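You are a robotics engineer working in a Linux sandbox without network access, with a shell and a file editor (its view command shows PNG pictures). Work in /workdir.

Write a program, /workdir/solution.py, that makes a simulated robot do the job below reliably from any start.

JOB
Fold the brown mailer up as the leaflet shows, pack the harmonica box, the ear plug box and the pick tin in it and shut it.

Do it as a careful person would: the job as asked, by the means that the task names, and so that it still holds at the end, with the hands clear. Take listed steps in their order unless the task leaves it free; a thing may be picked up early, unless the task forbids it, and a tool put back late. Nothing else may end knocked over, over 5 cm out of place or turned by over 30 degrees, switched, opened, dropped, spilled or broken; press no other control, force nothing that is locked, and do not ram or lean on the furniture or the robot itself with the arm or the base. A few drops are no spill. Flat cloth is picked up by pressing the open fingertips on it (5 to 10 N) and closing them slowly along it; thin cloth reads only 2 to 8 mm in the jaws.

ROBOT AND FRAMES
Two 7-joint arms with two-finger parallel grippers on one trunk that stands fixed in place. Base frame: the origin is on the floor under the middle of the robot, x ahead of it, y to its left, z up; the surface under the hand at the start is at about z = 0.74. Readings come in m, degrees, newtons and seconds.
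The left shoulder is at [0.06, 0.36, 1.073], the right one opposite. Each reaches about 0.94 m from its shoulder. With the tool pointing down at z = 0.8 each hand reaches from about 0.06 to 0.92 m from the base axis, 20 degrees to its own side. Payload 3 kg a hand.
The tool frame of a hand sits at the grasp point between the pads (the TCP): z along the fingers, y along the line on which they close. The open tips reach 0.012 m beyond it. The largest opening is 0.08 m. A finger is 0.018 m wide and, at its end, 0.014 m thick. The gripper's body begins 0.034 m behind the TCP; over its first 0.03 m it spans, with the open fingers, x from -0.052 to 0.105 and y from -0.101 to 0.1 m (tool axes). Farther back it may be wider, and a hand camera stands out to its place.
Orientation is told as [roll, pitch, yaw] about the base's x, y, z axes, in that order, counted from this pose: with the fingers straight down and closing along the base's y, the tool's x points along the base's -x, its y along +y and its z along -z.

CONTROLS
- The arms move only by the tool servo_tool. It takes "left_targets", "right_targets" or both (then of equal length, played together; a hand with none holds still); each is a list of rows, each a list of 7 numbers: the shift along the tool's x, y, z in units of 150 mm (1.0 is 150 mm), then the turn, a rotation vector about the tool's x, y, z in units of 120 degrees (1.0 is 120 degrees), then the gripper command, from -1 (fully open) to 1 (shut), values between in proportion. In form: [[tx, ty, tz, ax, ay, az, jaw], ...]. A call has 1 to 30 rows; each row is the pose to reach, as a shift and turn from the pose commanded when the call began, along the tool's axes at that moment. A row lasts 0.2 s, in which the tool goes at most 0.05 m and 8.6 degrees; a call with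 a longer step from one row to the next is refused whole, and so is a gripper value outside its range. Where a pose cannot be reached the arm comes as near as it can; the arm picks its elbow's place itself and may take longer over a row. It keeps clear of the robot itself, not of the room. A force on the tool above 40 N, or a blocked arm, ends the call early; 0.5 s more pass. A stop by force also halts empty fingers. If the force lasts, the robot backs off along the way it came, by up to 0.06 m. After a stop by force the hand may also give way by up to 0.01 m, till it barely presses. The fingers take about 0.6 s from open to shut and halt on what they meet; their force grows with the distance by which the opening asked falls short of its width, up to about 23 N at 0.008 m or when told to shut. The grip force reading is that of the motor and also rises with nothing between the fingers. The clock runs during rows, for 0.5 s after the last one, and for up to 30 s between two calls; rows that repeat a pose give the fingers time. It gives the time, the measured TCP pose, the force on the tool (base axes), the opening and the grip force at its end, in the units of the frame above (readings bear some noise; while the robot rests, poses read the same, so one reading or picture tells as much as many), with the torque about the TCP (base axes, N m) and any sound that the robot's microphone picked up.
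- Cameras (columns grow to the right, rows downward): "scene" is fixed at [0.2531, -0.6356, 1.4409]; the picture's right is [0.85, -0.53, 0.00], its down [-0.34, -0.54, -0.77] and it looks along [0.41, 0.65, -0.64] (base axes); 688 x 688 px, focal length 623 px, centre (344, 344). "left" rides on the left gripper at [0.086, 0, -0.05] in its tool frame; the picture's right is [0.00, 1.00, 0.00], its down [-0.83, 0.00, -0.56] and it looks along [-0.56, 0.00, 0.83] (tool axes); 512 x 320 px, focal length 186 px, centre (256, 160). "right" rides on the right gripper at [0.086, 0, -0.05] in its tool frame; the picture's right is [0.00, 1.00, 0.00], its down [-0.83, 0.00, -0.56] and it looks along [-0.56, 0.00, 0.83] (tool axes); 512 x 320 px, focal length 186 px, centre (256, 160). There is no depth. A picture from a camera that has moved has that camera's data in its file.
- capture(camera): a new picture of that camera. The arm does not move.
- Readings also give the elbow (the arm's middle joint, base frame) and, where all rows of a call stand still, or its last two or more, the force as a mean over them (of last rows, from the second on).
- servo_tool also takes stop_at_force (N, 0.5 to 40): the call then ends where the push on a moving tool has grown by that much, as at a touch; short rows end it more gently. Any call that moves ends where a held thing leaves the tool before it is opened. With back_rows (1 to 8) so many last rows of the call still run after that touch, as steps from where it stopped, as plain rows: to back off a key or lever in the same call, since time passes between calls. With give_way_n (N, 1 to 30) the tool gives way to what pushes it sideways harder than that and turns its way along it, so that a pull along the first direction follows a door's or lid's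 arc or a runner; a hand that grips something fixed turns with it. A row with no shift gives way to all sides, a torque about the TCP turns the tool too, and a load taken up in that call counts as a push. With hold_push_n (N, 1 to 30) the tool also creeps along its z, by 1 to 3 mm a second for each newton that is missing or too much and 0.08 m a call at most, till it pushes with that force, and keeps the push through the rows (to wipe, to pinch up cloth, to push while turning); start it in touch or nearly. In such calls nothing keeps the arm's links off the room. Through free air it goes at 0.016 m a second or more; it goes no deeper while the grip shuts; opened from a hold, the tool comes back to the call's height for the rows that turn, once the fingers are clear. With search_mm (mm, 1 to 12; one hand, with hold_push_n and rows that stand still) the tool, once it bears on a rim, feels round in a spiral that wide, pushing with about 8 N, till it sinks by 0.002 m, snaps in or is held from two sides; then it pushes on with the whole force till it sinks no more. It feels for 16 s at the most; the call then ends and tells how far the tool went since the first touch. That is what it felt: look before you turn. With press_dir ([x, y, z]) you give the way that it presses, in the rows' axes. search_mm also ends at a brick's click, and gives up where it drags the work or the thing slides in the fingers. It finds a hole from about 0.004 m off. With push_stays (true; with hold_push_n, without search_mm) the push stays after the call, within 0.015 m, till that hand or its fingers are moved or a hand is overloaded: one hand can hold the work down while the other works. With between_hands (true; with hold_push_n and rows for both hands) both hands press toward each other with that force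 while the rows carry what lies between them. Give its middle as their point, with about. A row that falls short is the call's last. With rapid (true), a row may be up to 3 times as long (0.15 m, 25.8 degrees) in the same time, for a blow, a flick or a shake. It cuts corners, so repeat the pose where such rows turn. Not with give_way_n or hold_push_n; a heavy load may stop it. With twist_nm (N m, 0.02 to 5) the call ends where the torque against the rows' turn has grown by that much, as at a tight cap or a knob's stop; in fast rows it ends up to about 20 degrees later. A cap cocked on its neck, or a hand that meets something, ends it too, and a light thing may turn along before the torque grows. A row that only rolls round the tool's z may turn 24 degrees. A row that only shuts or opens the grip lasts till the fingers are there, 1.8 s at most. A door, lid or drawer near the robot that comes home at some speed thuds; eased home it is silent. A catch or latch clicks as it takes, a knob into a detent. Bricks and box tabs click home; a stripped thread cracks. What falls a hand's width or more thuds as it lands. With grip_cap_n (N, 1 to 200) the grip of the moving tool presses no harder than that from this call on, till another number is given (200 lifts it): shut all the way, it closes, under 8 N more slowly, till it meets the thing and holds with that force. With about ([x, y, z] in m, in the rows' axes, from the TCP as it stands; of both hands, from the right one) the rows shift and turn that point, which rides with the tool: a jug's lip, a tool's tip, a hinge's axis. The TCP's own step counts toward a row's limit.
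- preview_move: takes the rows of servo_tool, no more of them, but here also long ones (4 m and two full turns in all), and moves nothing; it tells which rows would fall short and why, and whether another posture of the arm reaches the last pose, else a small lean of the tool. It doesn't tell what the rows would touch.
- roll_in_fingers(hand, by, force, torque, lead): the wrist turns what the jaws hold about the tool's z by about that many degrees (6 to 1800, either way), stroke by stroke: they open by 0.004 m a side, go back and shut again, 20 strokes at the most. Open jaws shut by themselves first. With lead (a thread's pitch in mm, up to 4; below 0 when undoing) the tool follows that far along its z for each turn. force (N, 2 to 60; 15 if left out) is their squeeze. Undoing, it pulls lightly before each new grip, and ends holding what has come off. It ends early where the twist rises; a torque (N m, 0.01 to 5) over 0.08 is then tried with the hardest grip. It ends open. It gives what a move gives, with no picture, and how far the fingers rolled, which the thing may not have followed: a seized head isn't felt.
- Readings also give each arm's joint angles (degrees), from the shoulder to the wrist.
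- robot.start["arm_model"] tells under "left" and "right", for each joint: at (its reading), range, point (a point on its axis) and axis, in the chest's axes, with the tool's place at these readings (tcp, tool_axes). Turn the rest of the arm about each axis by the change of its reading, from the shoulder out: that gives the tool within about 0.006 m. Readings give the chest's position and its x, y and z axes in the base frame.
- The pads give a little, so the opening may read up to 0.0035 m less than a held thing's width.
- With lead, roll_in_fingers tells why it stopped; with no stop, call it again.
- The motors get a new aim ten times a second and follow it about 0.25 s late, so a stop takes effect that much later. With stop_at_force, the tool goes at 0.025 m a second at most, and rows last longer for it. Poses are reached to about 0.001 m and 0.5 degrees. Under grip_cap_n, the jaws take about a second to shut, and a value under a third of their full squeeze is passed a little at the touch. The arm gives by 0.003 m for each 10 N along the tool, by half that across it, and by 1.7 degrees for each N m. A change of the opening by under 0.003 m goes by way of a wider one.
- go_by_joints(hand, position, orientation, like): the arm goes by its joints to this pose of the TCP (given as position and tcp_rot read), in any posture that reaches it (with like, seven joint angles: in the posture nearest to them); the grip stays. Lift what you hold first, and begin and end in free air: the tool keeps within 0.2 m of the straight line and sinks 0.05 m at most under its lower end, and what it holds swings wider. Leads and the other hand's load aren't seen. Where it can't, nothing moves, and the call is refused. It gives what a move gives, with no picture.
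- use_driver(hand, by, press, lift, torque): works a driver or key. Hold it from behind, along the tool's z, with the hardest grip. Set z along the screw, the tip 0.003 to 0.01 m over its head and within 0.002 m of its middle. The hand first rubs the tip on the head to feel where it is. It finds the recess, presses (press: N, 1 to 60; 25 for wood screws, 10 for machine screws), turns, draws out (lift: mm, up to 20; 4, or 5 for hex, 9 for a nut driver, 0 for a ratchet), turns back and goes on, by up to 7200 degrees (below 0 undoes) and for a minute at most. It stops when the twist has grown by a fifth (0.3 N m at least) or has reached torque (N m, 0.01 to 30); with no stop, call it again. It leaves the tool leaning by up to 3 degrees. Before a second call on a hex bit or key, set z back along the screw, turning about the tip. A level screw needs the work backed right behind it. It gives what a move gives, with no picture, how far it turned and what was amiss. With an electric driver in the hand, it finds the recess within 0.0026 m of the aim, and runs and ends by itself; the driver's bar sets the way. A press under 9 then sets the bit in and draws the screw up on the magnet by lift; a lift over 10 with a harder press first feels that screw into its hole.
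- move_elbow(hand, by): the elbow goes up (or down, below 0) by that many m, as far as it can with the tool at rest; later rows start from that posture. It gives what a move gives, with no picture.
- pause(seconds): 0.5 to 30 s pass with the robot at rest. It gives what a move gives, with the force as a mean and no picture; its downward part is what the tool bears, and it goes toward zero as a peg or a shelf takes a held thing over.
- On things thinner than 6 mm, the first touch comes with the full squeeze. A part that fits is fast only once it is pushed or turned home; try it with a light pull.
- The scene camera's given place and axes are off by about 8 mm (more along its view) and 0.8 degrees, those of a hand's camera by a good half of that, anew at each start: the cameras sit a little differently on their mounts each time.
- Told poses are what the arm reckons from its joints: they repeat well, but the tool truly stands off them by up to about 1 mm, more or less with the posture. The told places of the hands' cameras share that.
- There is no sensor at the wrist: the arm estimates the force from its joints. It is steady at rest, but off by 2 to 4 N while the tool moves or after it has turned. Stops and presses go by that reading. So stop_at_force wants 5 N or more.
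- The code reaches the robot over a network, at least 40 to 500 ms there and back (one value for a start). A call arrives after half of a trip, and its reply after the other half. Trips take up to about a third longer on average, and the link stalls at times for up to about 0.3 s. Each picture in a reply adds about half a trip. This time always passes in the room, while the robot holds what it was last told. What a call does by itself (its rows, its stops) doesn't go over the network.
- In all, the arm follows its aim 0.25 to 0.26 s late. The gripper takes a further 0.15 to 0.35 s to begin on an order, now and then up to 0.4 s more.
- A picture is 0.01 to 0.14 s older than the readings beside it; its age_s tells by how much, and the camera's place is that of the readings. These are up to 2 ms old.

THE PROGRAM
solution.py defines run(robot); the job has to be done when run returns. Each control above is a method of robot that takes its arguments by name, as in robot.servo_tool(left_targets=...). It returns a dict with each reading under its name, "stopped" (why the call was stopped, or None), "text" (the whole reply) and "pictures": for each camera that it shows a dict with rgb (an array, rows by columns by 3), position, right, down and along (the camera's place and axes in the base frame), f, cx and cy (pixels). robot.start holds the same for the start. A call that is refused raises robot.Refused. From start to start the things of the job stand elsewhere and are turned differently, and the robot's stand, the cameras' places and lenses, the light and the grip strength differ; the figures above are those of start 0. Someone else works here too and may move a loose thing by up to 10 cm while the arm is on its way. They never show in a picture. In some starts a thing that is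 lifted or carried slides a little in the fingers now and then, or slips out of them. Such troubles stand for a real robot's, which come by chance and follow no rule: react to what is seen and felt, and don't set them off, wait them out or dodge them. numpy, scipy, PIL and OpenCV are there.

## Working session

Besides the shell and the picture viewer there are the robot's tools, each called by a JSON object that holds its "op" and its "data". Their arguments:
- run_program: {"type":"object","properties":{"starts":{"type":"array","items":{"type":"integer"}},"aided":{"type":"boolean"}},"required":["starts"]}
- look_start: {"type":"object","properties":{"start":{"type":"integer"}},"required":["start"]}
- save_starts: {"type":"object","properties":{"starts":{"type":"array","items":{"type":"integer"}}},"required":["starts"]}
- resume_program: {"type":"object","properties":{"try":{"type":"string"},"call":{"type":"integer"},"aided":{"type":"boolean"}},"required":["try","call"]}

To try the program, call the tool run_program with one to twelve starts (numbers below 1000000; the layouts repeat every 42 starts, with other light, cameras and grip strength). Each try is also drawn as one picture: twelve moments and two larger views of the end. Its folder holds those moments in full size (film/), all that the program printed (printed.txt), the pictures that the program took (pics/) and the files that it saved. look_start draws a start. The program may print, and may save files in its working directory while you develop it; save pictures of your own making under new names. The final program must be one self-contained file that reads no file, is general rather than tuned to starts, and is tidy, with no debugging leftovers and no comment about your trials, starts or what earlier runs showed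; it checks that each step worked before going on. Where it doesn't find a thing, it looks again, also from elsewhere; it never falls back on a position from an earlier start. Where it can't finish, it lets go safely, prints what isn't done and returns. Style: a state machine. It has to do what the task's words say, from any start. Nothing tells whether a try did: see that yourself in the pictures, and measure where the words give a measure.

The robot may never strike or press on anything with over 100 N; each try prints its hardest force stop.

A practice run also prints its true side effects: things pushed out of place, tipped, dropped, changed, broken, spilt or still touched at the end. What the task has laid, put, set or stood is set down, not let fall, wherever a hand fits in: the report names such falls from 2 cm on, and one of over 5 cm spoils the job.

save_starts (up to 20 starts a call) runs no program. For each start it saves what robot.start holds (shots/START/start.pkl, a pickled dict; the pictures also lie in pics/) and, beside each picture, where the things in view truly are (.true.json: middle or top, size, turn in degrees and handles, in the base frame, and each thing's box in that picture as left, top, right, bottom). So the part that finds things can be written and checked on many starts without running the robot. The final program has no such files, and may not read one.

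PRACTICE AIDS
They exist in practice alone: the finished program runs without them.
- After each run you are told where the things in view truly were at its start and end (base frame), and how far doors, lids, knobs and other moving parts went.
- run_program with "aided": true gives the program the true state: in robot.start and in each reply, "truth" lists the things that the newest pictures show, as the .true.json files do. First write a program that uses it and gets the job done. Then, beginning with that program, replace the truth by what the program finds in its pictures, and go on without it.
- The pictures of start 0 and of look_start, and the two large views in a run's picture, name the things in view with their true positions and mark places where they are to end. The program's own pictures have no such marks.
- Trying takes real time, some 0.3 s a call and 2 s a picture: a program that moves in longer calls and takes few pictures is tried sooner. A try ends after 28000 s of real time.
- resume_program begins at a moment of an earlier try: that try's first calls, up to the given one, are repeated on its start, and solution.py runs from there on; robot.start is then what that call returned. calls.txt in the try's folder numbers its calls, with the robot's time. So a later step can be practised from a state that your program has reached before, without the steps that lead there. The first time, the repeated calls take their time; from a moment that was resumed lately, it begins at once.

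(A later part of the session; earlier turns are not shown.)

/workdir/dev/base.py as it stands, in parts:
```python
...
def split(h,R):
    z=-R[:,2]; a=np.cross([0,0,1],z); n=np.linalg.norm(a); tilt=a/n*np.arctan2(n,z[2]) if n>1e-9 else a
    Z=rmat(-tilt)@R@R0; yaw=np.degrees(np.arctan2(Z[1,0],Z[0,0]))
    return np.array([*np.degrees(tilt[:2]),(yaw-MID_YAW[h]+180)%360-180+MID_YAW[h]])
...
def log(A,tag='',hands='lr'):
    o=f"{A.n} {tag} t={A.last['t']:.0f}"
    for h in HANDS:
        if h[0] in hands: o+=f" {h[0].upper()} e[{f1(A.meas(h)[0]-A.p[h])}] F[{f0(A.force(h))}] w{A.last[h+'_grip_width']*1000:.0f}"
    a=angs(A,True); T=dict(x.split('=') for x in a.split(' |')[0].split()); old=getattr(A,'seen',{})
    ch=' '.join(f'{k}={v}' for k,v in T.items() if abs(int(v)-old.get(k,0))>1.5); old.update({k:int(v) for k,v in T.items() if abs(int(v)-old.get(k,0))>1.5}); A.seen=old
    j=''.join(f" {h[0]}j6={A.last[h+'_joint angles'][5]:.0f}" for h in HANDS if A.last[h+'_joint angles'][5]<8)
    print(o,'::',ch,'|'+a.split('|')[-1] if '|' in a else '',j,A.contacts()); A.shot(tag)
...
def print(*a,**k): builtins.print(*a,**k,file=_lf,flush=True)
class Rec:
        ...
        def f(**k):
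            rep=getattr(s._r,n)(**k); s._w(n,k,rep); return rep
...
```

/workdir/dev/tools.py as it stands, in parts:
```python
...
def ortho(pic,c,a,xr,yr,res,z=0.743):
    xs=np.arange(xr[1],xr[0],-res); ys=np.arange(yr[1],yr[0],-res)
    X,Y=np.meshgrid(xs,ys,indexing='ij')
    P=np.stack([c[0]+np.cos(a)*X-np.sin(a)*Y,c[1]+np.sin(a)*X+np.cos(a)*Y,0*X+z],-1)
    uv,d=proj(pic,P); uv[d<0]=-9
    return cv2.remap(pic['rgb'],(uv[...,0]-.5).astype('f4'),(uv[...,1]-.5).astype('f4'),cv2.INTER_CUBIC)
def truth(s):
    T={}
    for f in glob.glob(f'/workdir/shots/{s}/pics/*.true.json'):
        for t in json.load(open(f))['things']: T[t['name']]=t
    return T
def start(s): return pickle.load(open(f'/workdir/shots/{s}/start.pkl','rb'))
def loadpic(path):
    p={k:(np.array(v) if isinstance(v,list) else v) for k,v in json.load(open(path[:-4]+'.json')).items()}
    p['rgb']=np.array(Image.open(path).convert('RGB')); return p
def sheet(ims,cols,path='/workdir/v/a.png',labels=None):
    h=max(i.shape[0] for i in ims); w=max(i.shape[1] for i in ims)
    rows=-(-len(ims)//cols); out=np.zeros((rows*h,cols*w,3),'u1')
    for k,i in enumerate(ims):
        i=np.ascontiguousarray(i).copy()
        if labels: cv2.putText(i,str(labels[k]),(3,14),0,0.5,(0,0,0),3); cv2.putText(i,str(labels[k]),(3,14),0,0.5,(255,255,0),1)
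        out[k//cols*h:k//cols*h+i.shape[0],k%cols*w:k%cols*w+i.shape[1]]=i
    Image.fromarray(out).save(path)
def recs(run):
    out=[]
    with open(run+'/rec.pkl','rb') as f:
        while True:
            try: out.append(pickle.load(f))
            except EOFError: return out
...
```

```bash
cd /workdir; cp dev/m.py dev/m055.py; python3 - <<'E'
import sys; sys.path.insert(0,'dev'); from tools import *
fs=sorted(glob.glob('runs/054_start10/pics/*_left.png')+glob.glob('runs/054_start10/pics/*_right.png')); print(len(fs))
fs=[f for f in fs if 5<int(f.split('/')[-1][:3])<200]
print(len(fs))
sheet([cv2.resize(loadpic(f)['rgb'],(256,160),interpolation=cv2.INTER_AREA) for f in fs],8,labels=[f.split('/')[-1][:5] for f in fs])
E
```

```text
109
47
```

View /workdir/v/a.png

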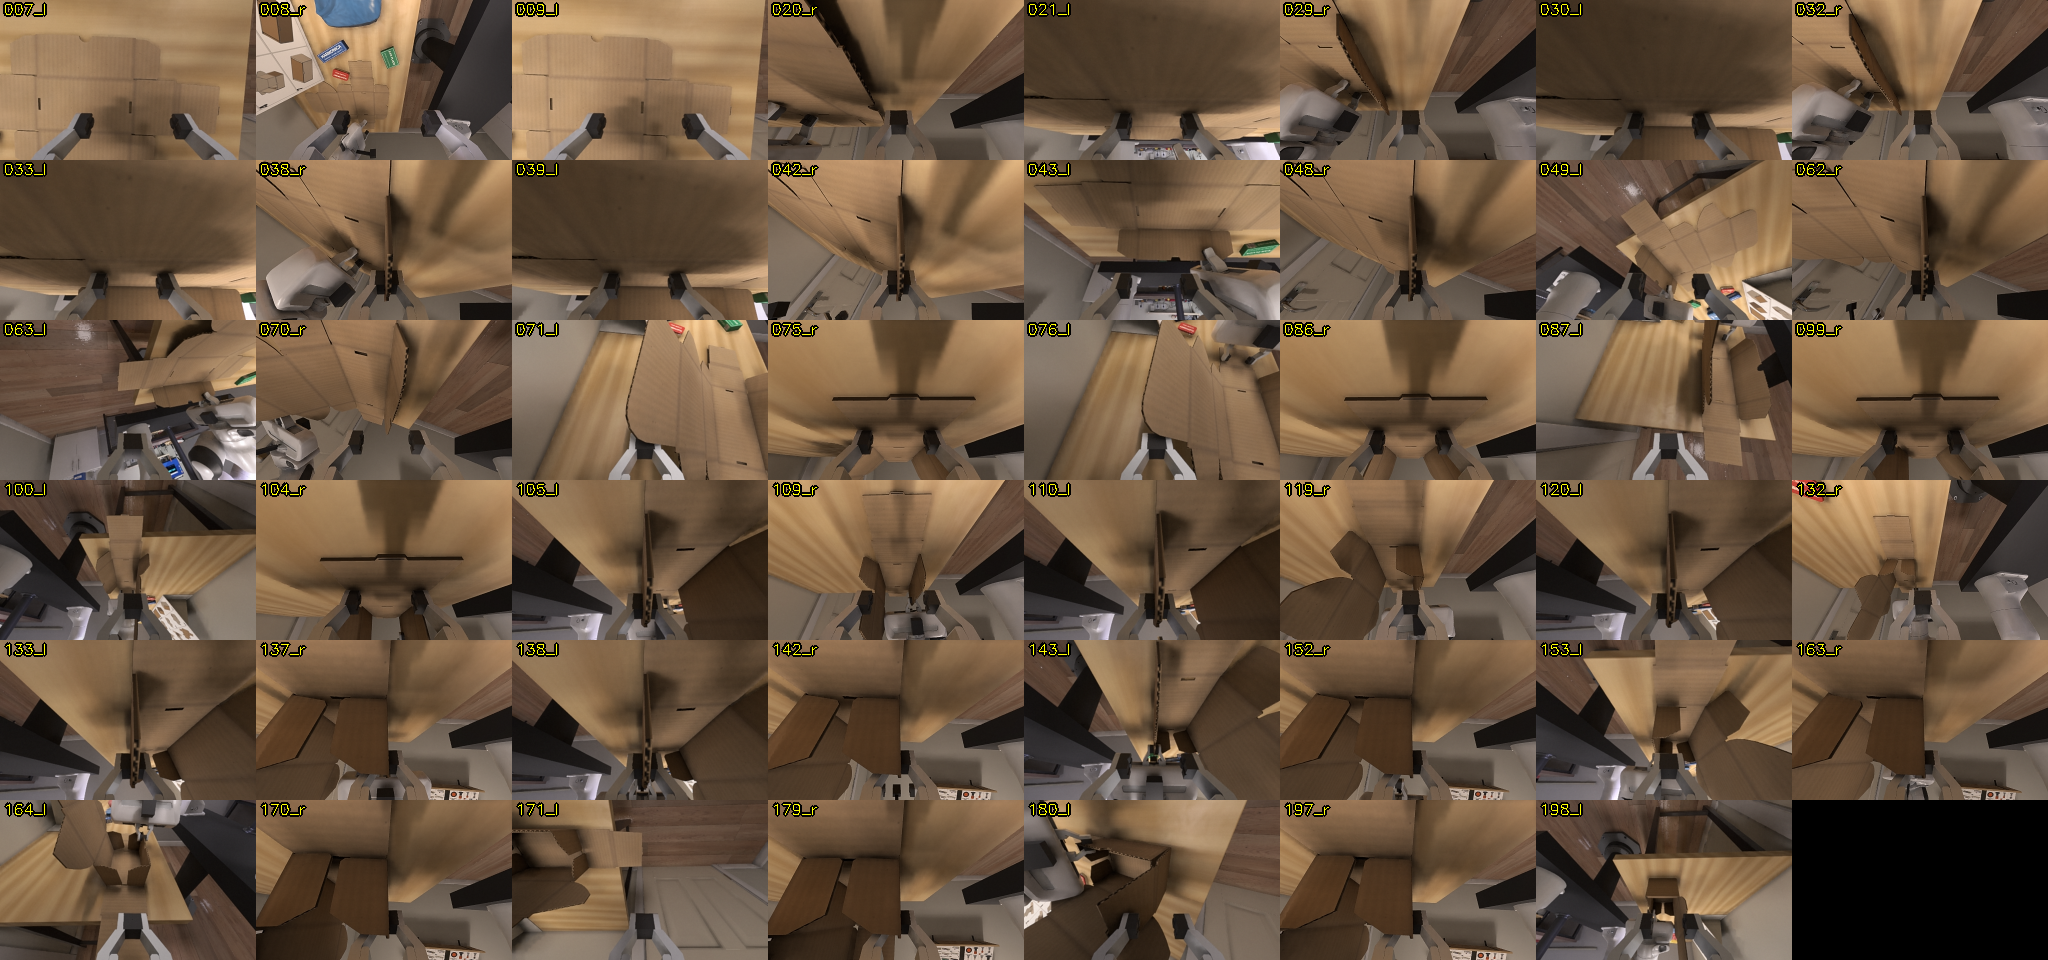

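```bash
cd /workdir; python3 - <<'E'
import sys; sys.path.insert(0,'dev'); from tools import *
def feat(rgb):
    L=np.log(cv2.GaussianBlur(rgb.astype('f4'),(0,0),1.0)+4); return L[...,1]-.68*L[...,0]-.32*L[...,2]
ims=[];lb=[]
for s in range(0,40,2):
    p=start(s)['pictures']['left']; f=feat(p['rgb']); g=np.clip(128+(f-np.median(f))*1200,0,255).astype('u1')
    for i in (p['rgb'],np.dstack([g]*3)): ims.append(cv2.resize(i,(256,160),interpolation=cv2.INTER_AREA)); lb.append(s)
sheet(ims,8,labels=lb)
print([ (round(start(s)['pictures']['left']['f'],1),start(s)['pictures']['left']['cx']) for s in range(6)], start(0)['pictures']['left'].keys())
E
```

```text
[(186.3, 256.0), (186.3, 256.0), (186.3, 256.0), (186.3, 256.0), (186.3, 256.0), (186.3, 256.0)] dict_keys(['position', 'right', 'down', 'along', 'f', 'cx', 'cy', 'age_s', 'rgb'])
```

View /workdir/v/a.png

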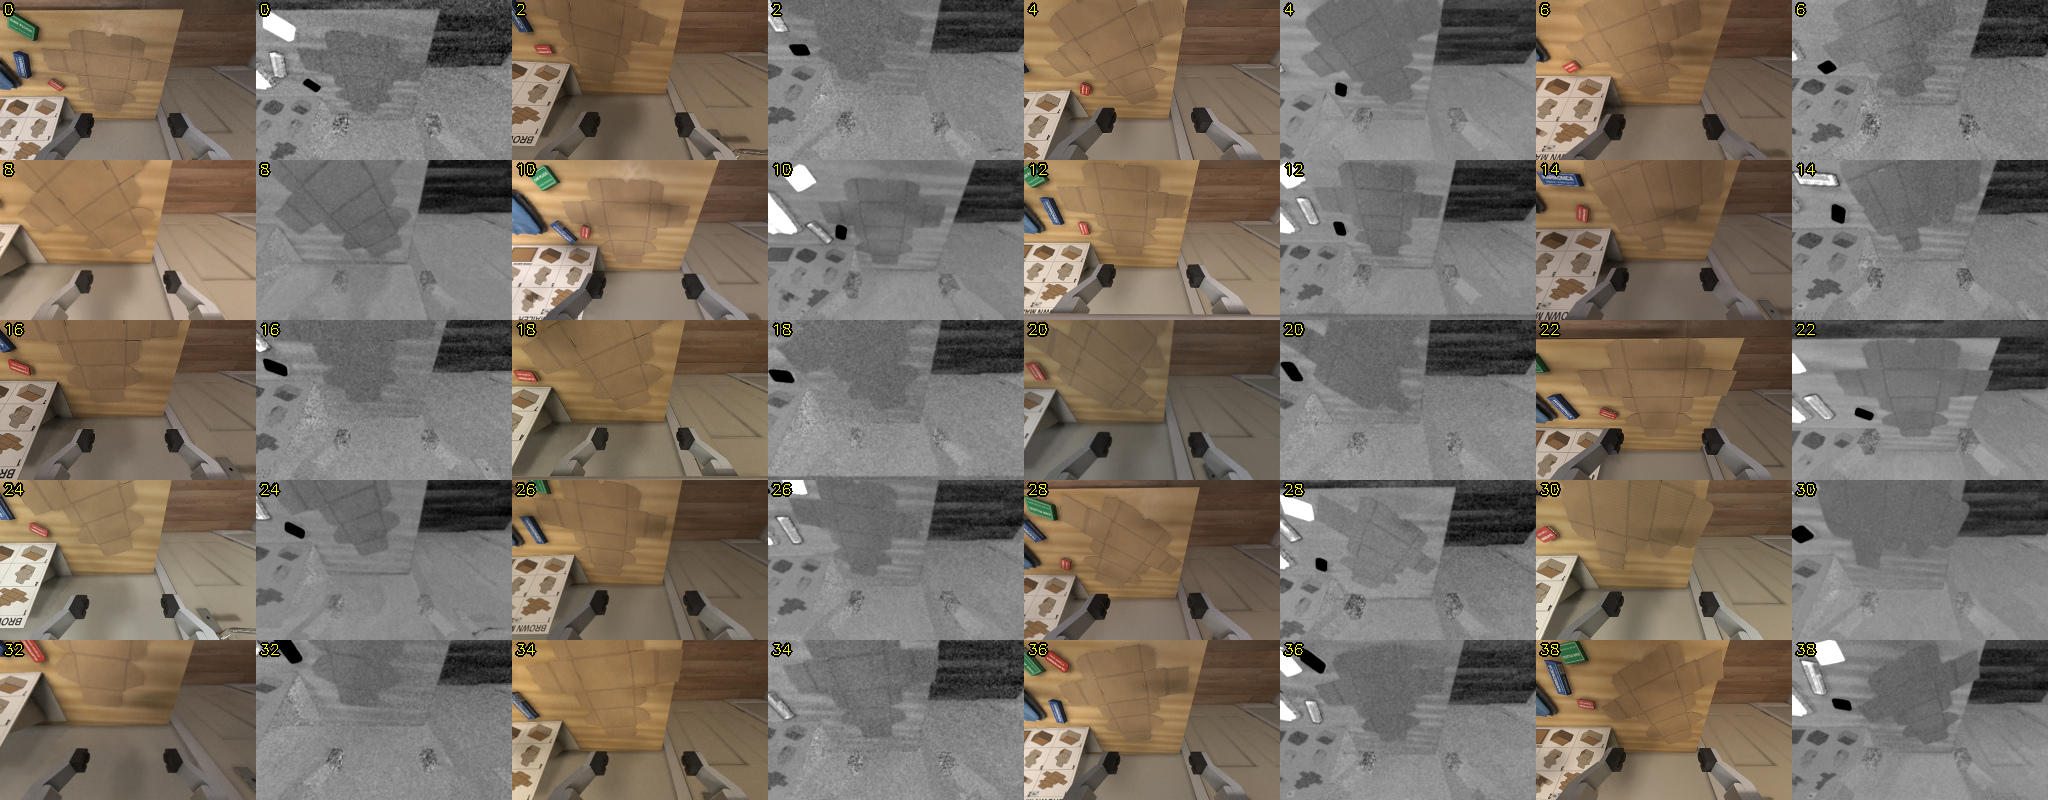

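```bash
cd /workdir; cat dev/lay.py; python3 dev/lay.py; python3 - <<'E'
import sys; sys.path.insert(0,'dev'); from tools import *
from collections import Counter
C=Counter()
for s in range(40):
    T=truth(s)
    for n,t in T.items():
        if 'size' in t: C[(n,tuple(t['size']),tuple(t.get('foot_top_z',[])))]+=1
for k,v in sorted(C.items()): print(k,v)
E
```

```text
import sys; sys.path.insert(0,'/workdir/dev')
from sim import *
ims=[]
for k in range(40):
    T=tools.truth(k); im=np.full((190,250,3),255,'u1')
    sh=T.get('folded blue baby shirt')
    if not sh or 'brown mailer' not in T: ims.append(im); continue
    off=np.array(sh['centre'][:2])-[.545,-.295]
    px=lambda P:np.round(np.stack([(0.62-(np.array(P)-off)[:,1])*240,(1.0-(np.array(P)-off)[:,0])*240],1)).astype('i4')
    cv2.fillPoly(im,[px(np.array(rect(.355,.94,-.6,.43))+off)],(235,220,180))
    def rot(t): a=np.radians(t); return np.array([[np.cos(a),-np.sin(a)],[np.sin(a),np.cos(a)]])
    m=T['brown mailer']
    for n,p in PAN.items(): cv2.fillPoly(im,[px(np.array(p[4])@rot(m['yaw']+90).T/1000+m['centre'][:2])],(120,70,30) if n=='FW' else (190,145,95))
    for n,col in (('harmonica box',(40,70,170)),('ear plug box',(40,150,70)),('pick tin',(200,40,40)),('folded blue baby shirt',(110,150,200)),('mailer leaflet',(150,150,150))):
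        if n in T: t=T[n]; a,b=np.array(t['size'][:2])/2; cv2.fillPoly(im,[px(np.array(rect(-a,a,-b,b))@rot(t['yaw']).T+t['centre'][:2])],col)
    cv2.putText(im,'%.2f %.2f'%tuple(off),(3,185),0,.4,(0,0,0)); ims.append(im)
tools.sheet(ims,7,labels=range(40))
('brown mailer', (0.176, 0.098, 0.003), (0.74, 0.743)) 40
('brown mailer inside', (0.132, 0.071), ()) 40
('ear plug box', (0.068, 0.048, 0.018), (0.74, 0.758)) 39
('folded blue baby shirt', (0.163, 0.178, 0.02), (0.76, 0.78)) 34
('folded grey baby shirt', (0.163, 0.178, 0.02), (0.738, 0.762)) 33
('harmonica box', (0.106, 0.032, 0.022), (0.74, 0.762)) 40
('mailer leaflet', (0.42, 0.193, 0.265), (0.74, 1.005)) 27
('pick tin', (0.061, 0.037, 0.017), (0.74, 0.757)) 39
```

View /workdir/v/a.png

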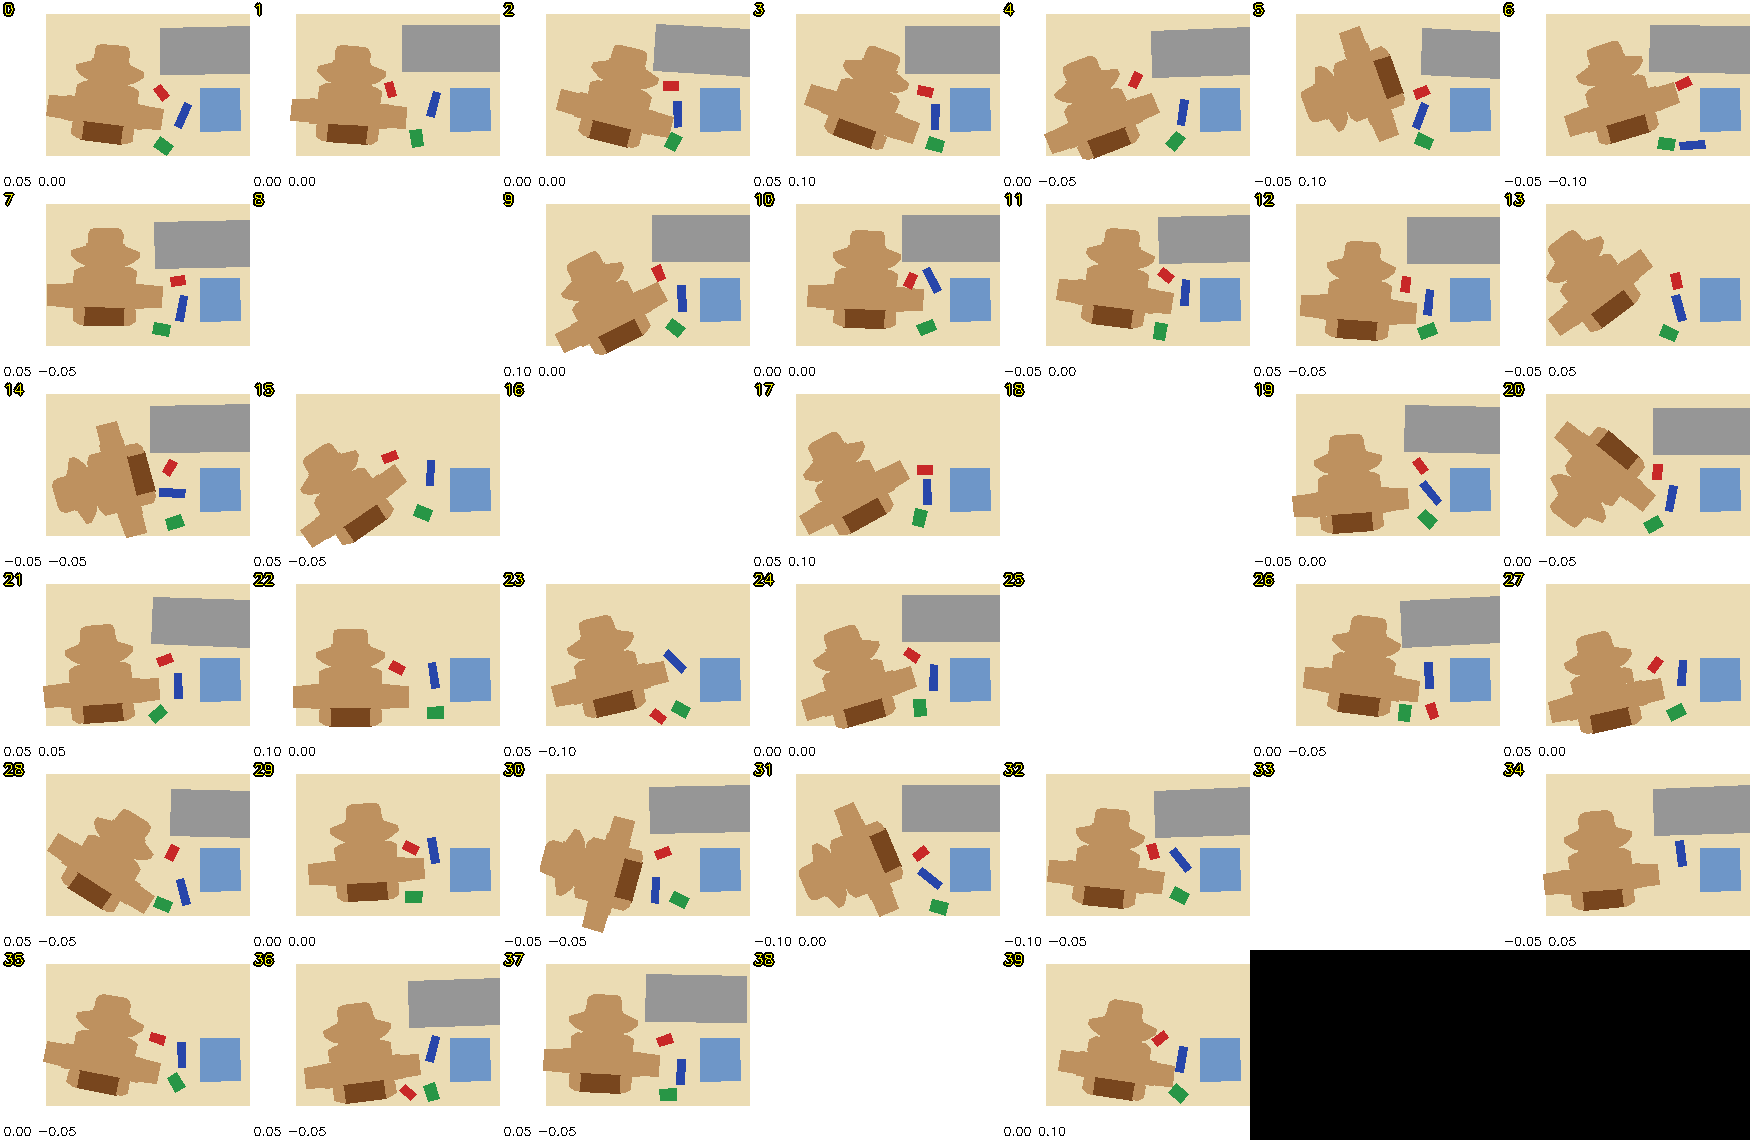

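```bash
cd /workdir; python3 - <<'E'
import sys; sys.path.insert(0,'dev'); from tools import *
fs=['007_left','109_right','164_left','180_left']
ims=[cv2.resize(loadpic(f'runs/054_start10/pics/{f}.png')['rgb'],None,fx=1.9,fy=1.9,interpolation=cv2.INTER_CUBIC) for f in fs]
sheet([np.clip((i/255.)**.8*280,0,255).astype('u1') for i in ims],2,labels=fs)
E
```

```text
(no output)
```

View /workdir/v/a.png

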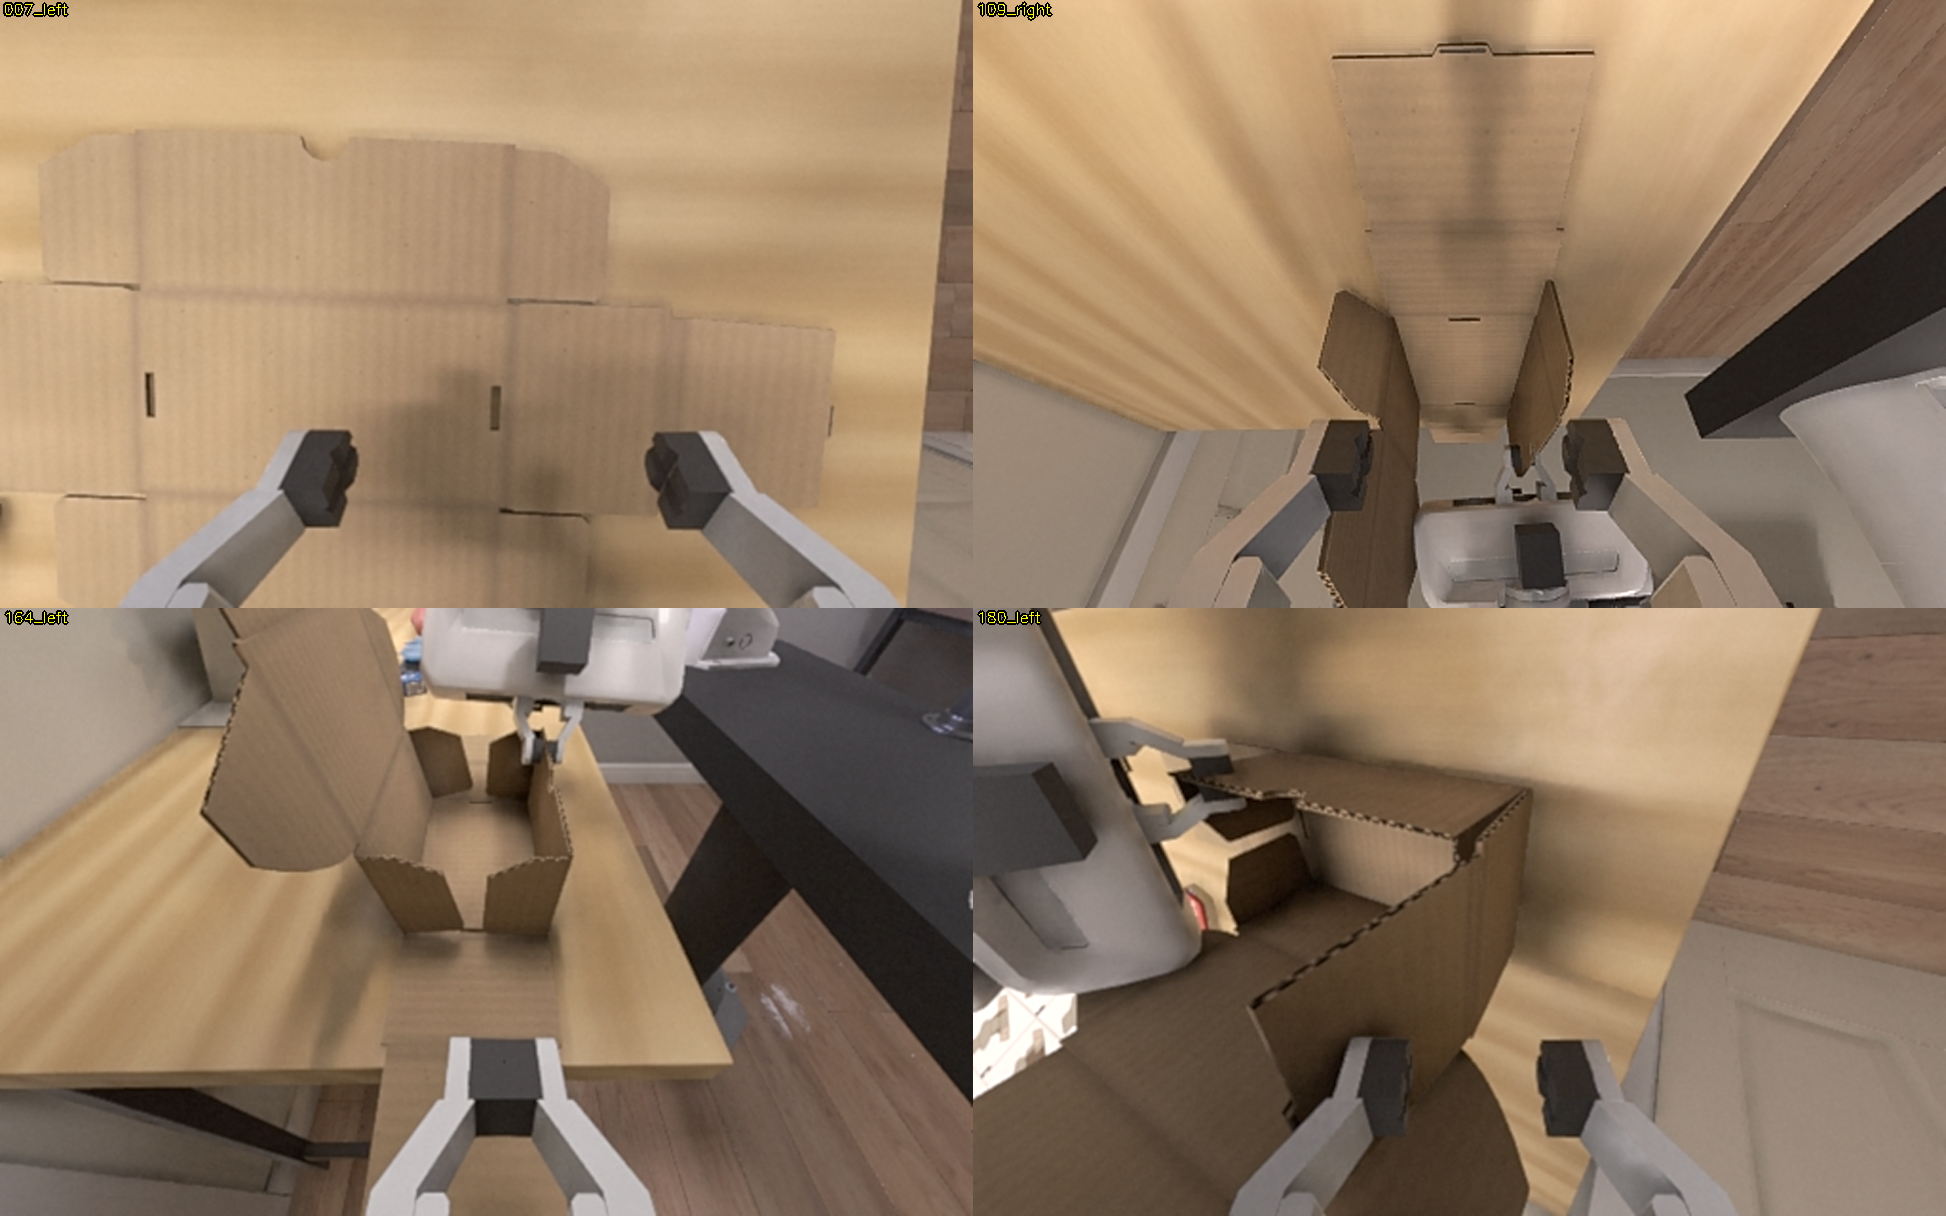

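```bash
cd /workdir; python3 - <<'E'
import sys; sys.path.insert(0,'dev'); from sim import *; from tools import *
np.set_printoptions(precision=3,suppress=True,linewidth=200)
W=[]
for s in range(0,40,3):
    p=start(s)['pictures']['left']; p={k:np.array(v) for k,v in p.items()}; m=truth(s)['brown mailer']
    o=ortho(p,m['centre'],np.radians(m['yaw']+90),(-.16,.3),(-.26,.26),.002)
    M=np.zeros(o.shape[:2],'u1')
    for n,q in PAN.items(): cv2.fillPoly(M,[np.round(np.array([((260-y)/2,(300-x)/2) for x,y in q[4]])).astype('i4')],1)
    L=np.log(cv2.GaussianBlur(o.astype('f4'),(0,0),1.5)+4); ok=(o.min(2)>15)&(L[...,0]-L[...,2]>.4)&(L[...,0]-L[...,1]<.42)
    a=L[(cv2.erode(M,np.ones((9,9)))>0)&ok]; b=L[(cv2.dilate(M,np.ones((9,9)))==0)&(cv2.dilate(M,np.ones((25,25)))>0)&ok]
    def rob(x):
        for _ in range(3): d=x-x.mean(0); x=x[((d@np.linalg.inv(np.cov(x.T)))*d).sum(1)<9]
        return x
    a,b=rob(a),rob(b); C=(np.cov(a.T)+np.cov(b.T))/2; d=b.mean(0)-a.mean(0); w=np.linalg.solve(C,d)
    I=np.log(p['rgb'].astype('f4')+4); H=(I-cv2.GaussianBlur(I,(0,0),1.5))[20:150,150:350].reshape(-1,3)
    print(s,np.exp(a.mean(0)).round(),np.exp(b.mean(0)).round(),w/w[1],round(np.sqrt(d@w),1),'noise',np.median(abs(H@np.array([[1/3,1/3,1/3],[1,0,-1],[-.68,1,-.32]]).T),0)*1.48)
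R=recs('runs/054_start10'); 
for i in (4,5,7,15,24):
    n,k,r=R[i]; f=glob.glob(f'runs/054_start10/pics/*_{k["camera"]}.json'); print(i,n,k,r.keys() if i==4 else '')
print(open('runs/054_start10/pics/007_left.json').read()); print(R[6][2]['text'])
E
ls runs/054_start10/pics | head -30 | tr '\n' ' '; head -12 runs/054_start10/calls.txt
```

```text
0 [146. 118.  90.] [161. 131.  94.] [-0.492  1.    -0.507] 3.6 noise [0.021 0.016 0.01 ]
3 [124.  99.  73.] [133. 106.  74.] [-0.521  1.    -0.491] 3.6 noise [0.019 0.015 0.008]
6 [148. 115.  81.] [152. 117.  78.] [-0.615  1.    -0.427] 3.3 noise [0.02  0.016 0.009]
9 [139. 106.  75.] [151. 116.  78.] [-0.608  1.    -0.43 ] 2.6 noise [0.02  0.013 0.005]
12 [150. 119.  86.] [171. 137.  93.] [-0.551  1.    -0.456] 5.1 noise [0.017 0.011 0.006]
15 [133. 106.  77.] [150. 121.  84.] [-0.654  1.    -0.384] 3.7 noise [0.013 0.009 0.005]
18 [137. 109.  75.] [149. 119.  77.] [-0.254  1.    -0.622] 6.3 noise [0.022 0.017 0.008]
21 [113.  91.  63.] [125. 100.  66.] [-0.504  1.    -0.473] 4.3 noise [0.022 0.017 0.01 ]
24 [152. 127.  94.] [172. 146. 103.] [-0.466  1.    -0.459] 6.1 noise [0.013 0.009 0.005]
27 [151. 116.  83.] [167. 128.  88.] [-0.699  1.    -0.35 ] 3.0 noise [0.018 0.012 0.005]
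30 [133. 109.  78.] [158. 130.  88.] [-0.319  1.    -0.638] 5.4 noise [0.016 0.01  0.005]
33 [145. 115.  83.] [160. 128.  87.] [-0.548  1.    -0.464] 5.1 noise [0.012 0.008 0.004]
36 [143. 114.  83.] [161. 129.  89.] [-0.562  1.    -0.448] 3.4 noise [0.017 0.013 0.007]
39 [133. 104.  76.] [144. 113.  78.] [-0.45  1.   -0.53] 6.0 noise [0.018 0.014 0.008]
000_left.json 000_left.png 000_right.json 000_right.png 000_scene.json 000_scene.png 001_right.json 001_right.png 002_left.json 002_left.png 003_scene.json 003_scene.png 007_left.json 007_left.png 008_right.json 008_right.png 009_left.json 009_left.png 010_scene.json 010_scene.png 020_right.json 020_right.png 021_left.json 021_left.png 022_scene.json 022_scene.png 029_right.json 029_right.png 030_left.json 030_left.png 1 0.1 s capture
2 0.1 s capture
3 0.2 s capture
4 3.6 s go_by_joints
5 5.4 s servo_tool
6 5.4 s capture
7 5.5 s capture
8 5.6 s capture
9 5.7 s capture
10 11.8 s servo_tool
11 14.4 s servo_tool
12 17.7 s servo_toolTraceback (most recent call last):
  File "<stdin>", line 19, in <module>
KeyError: 'camera'
```

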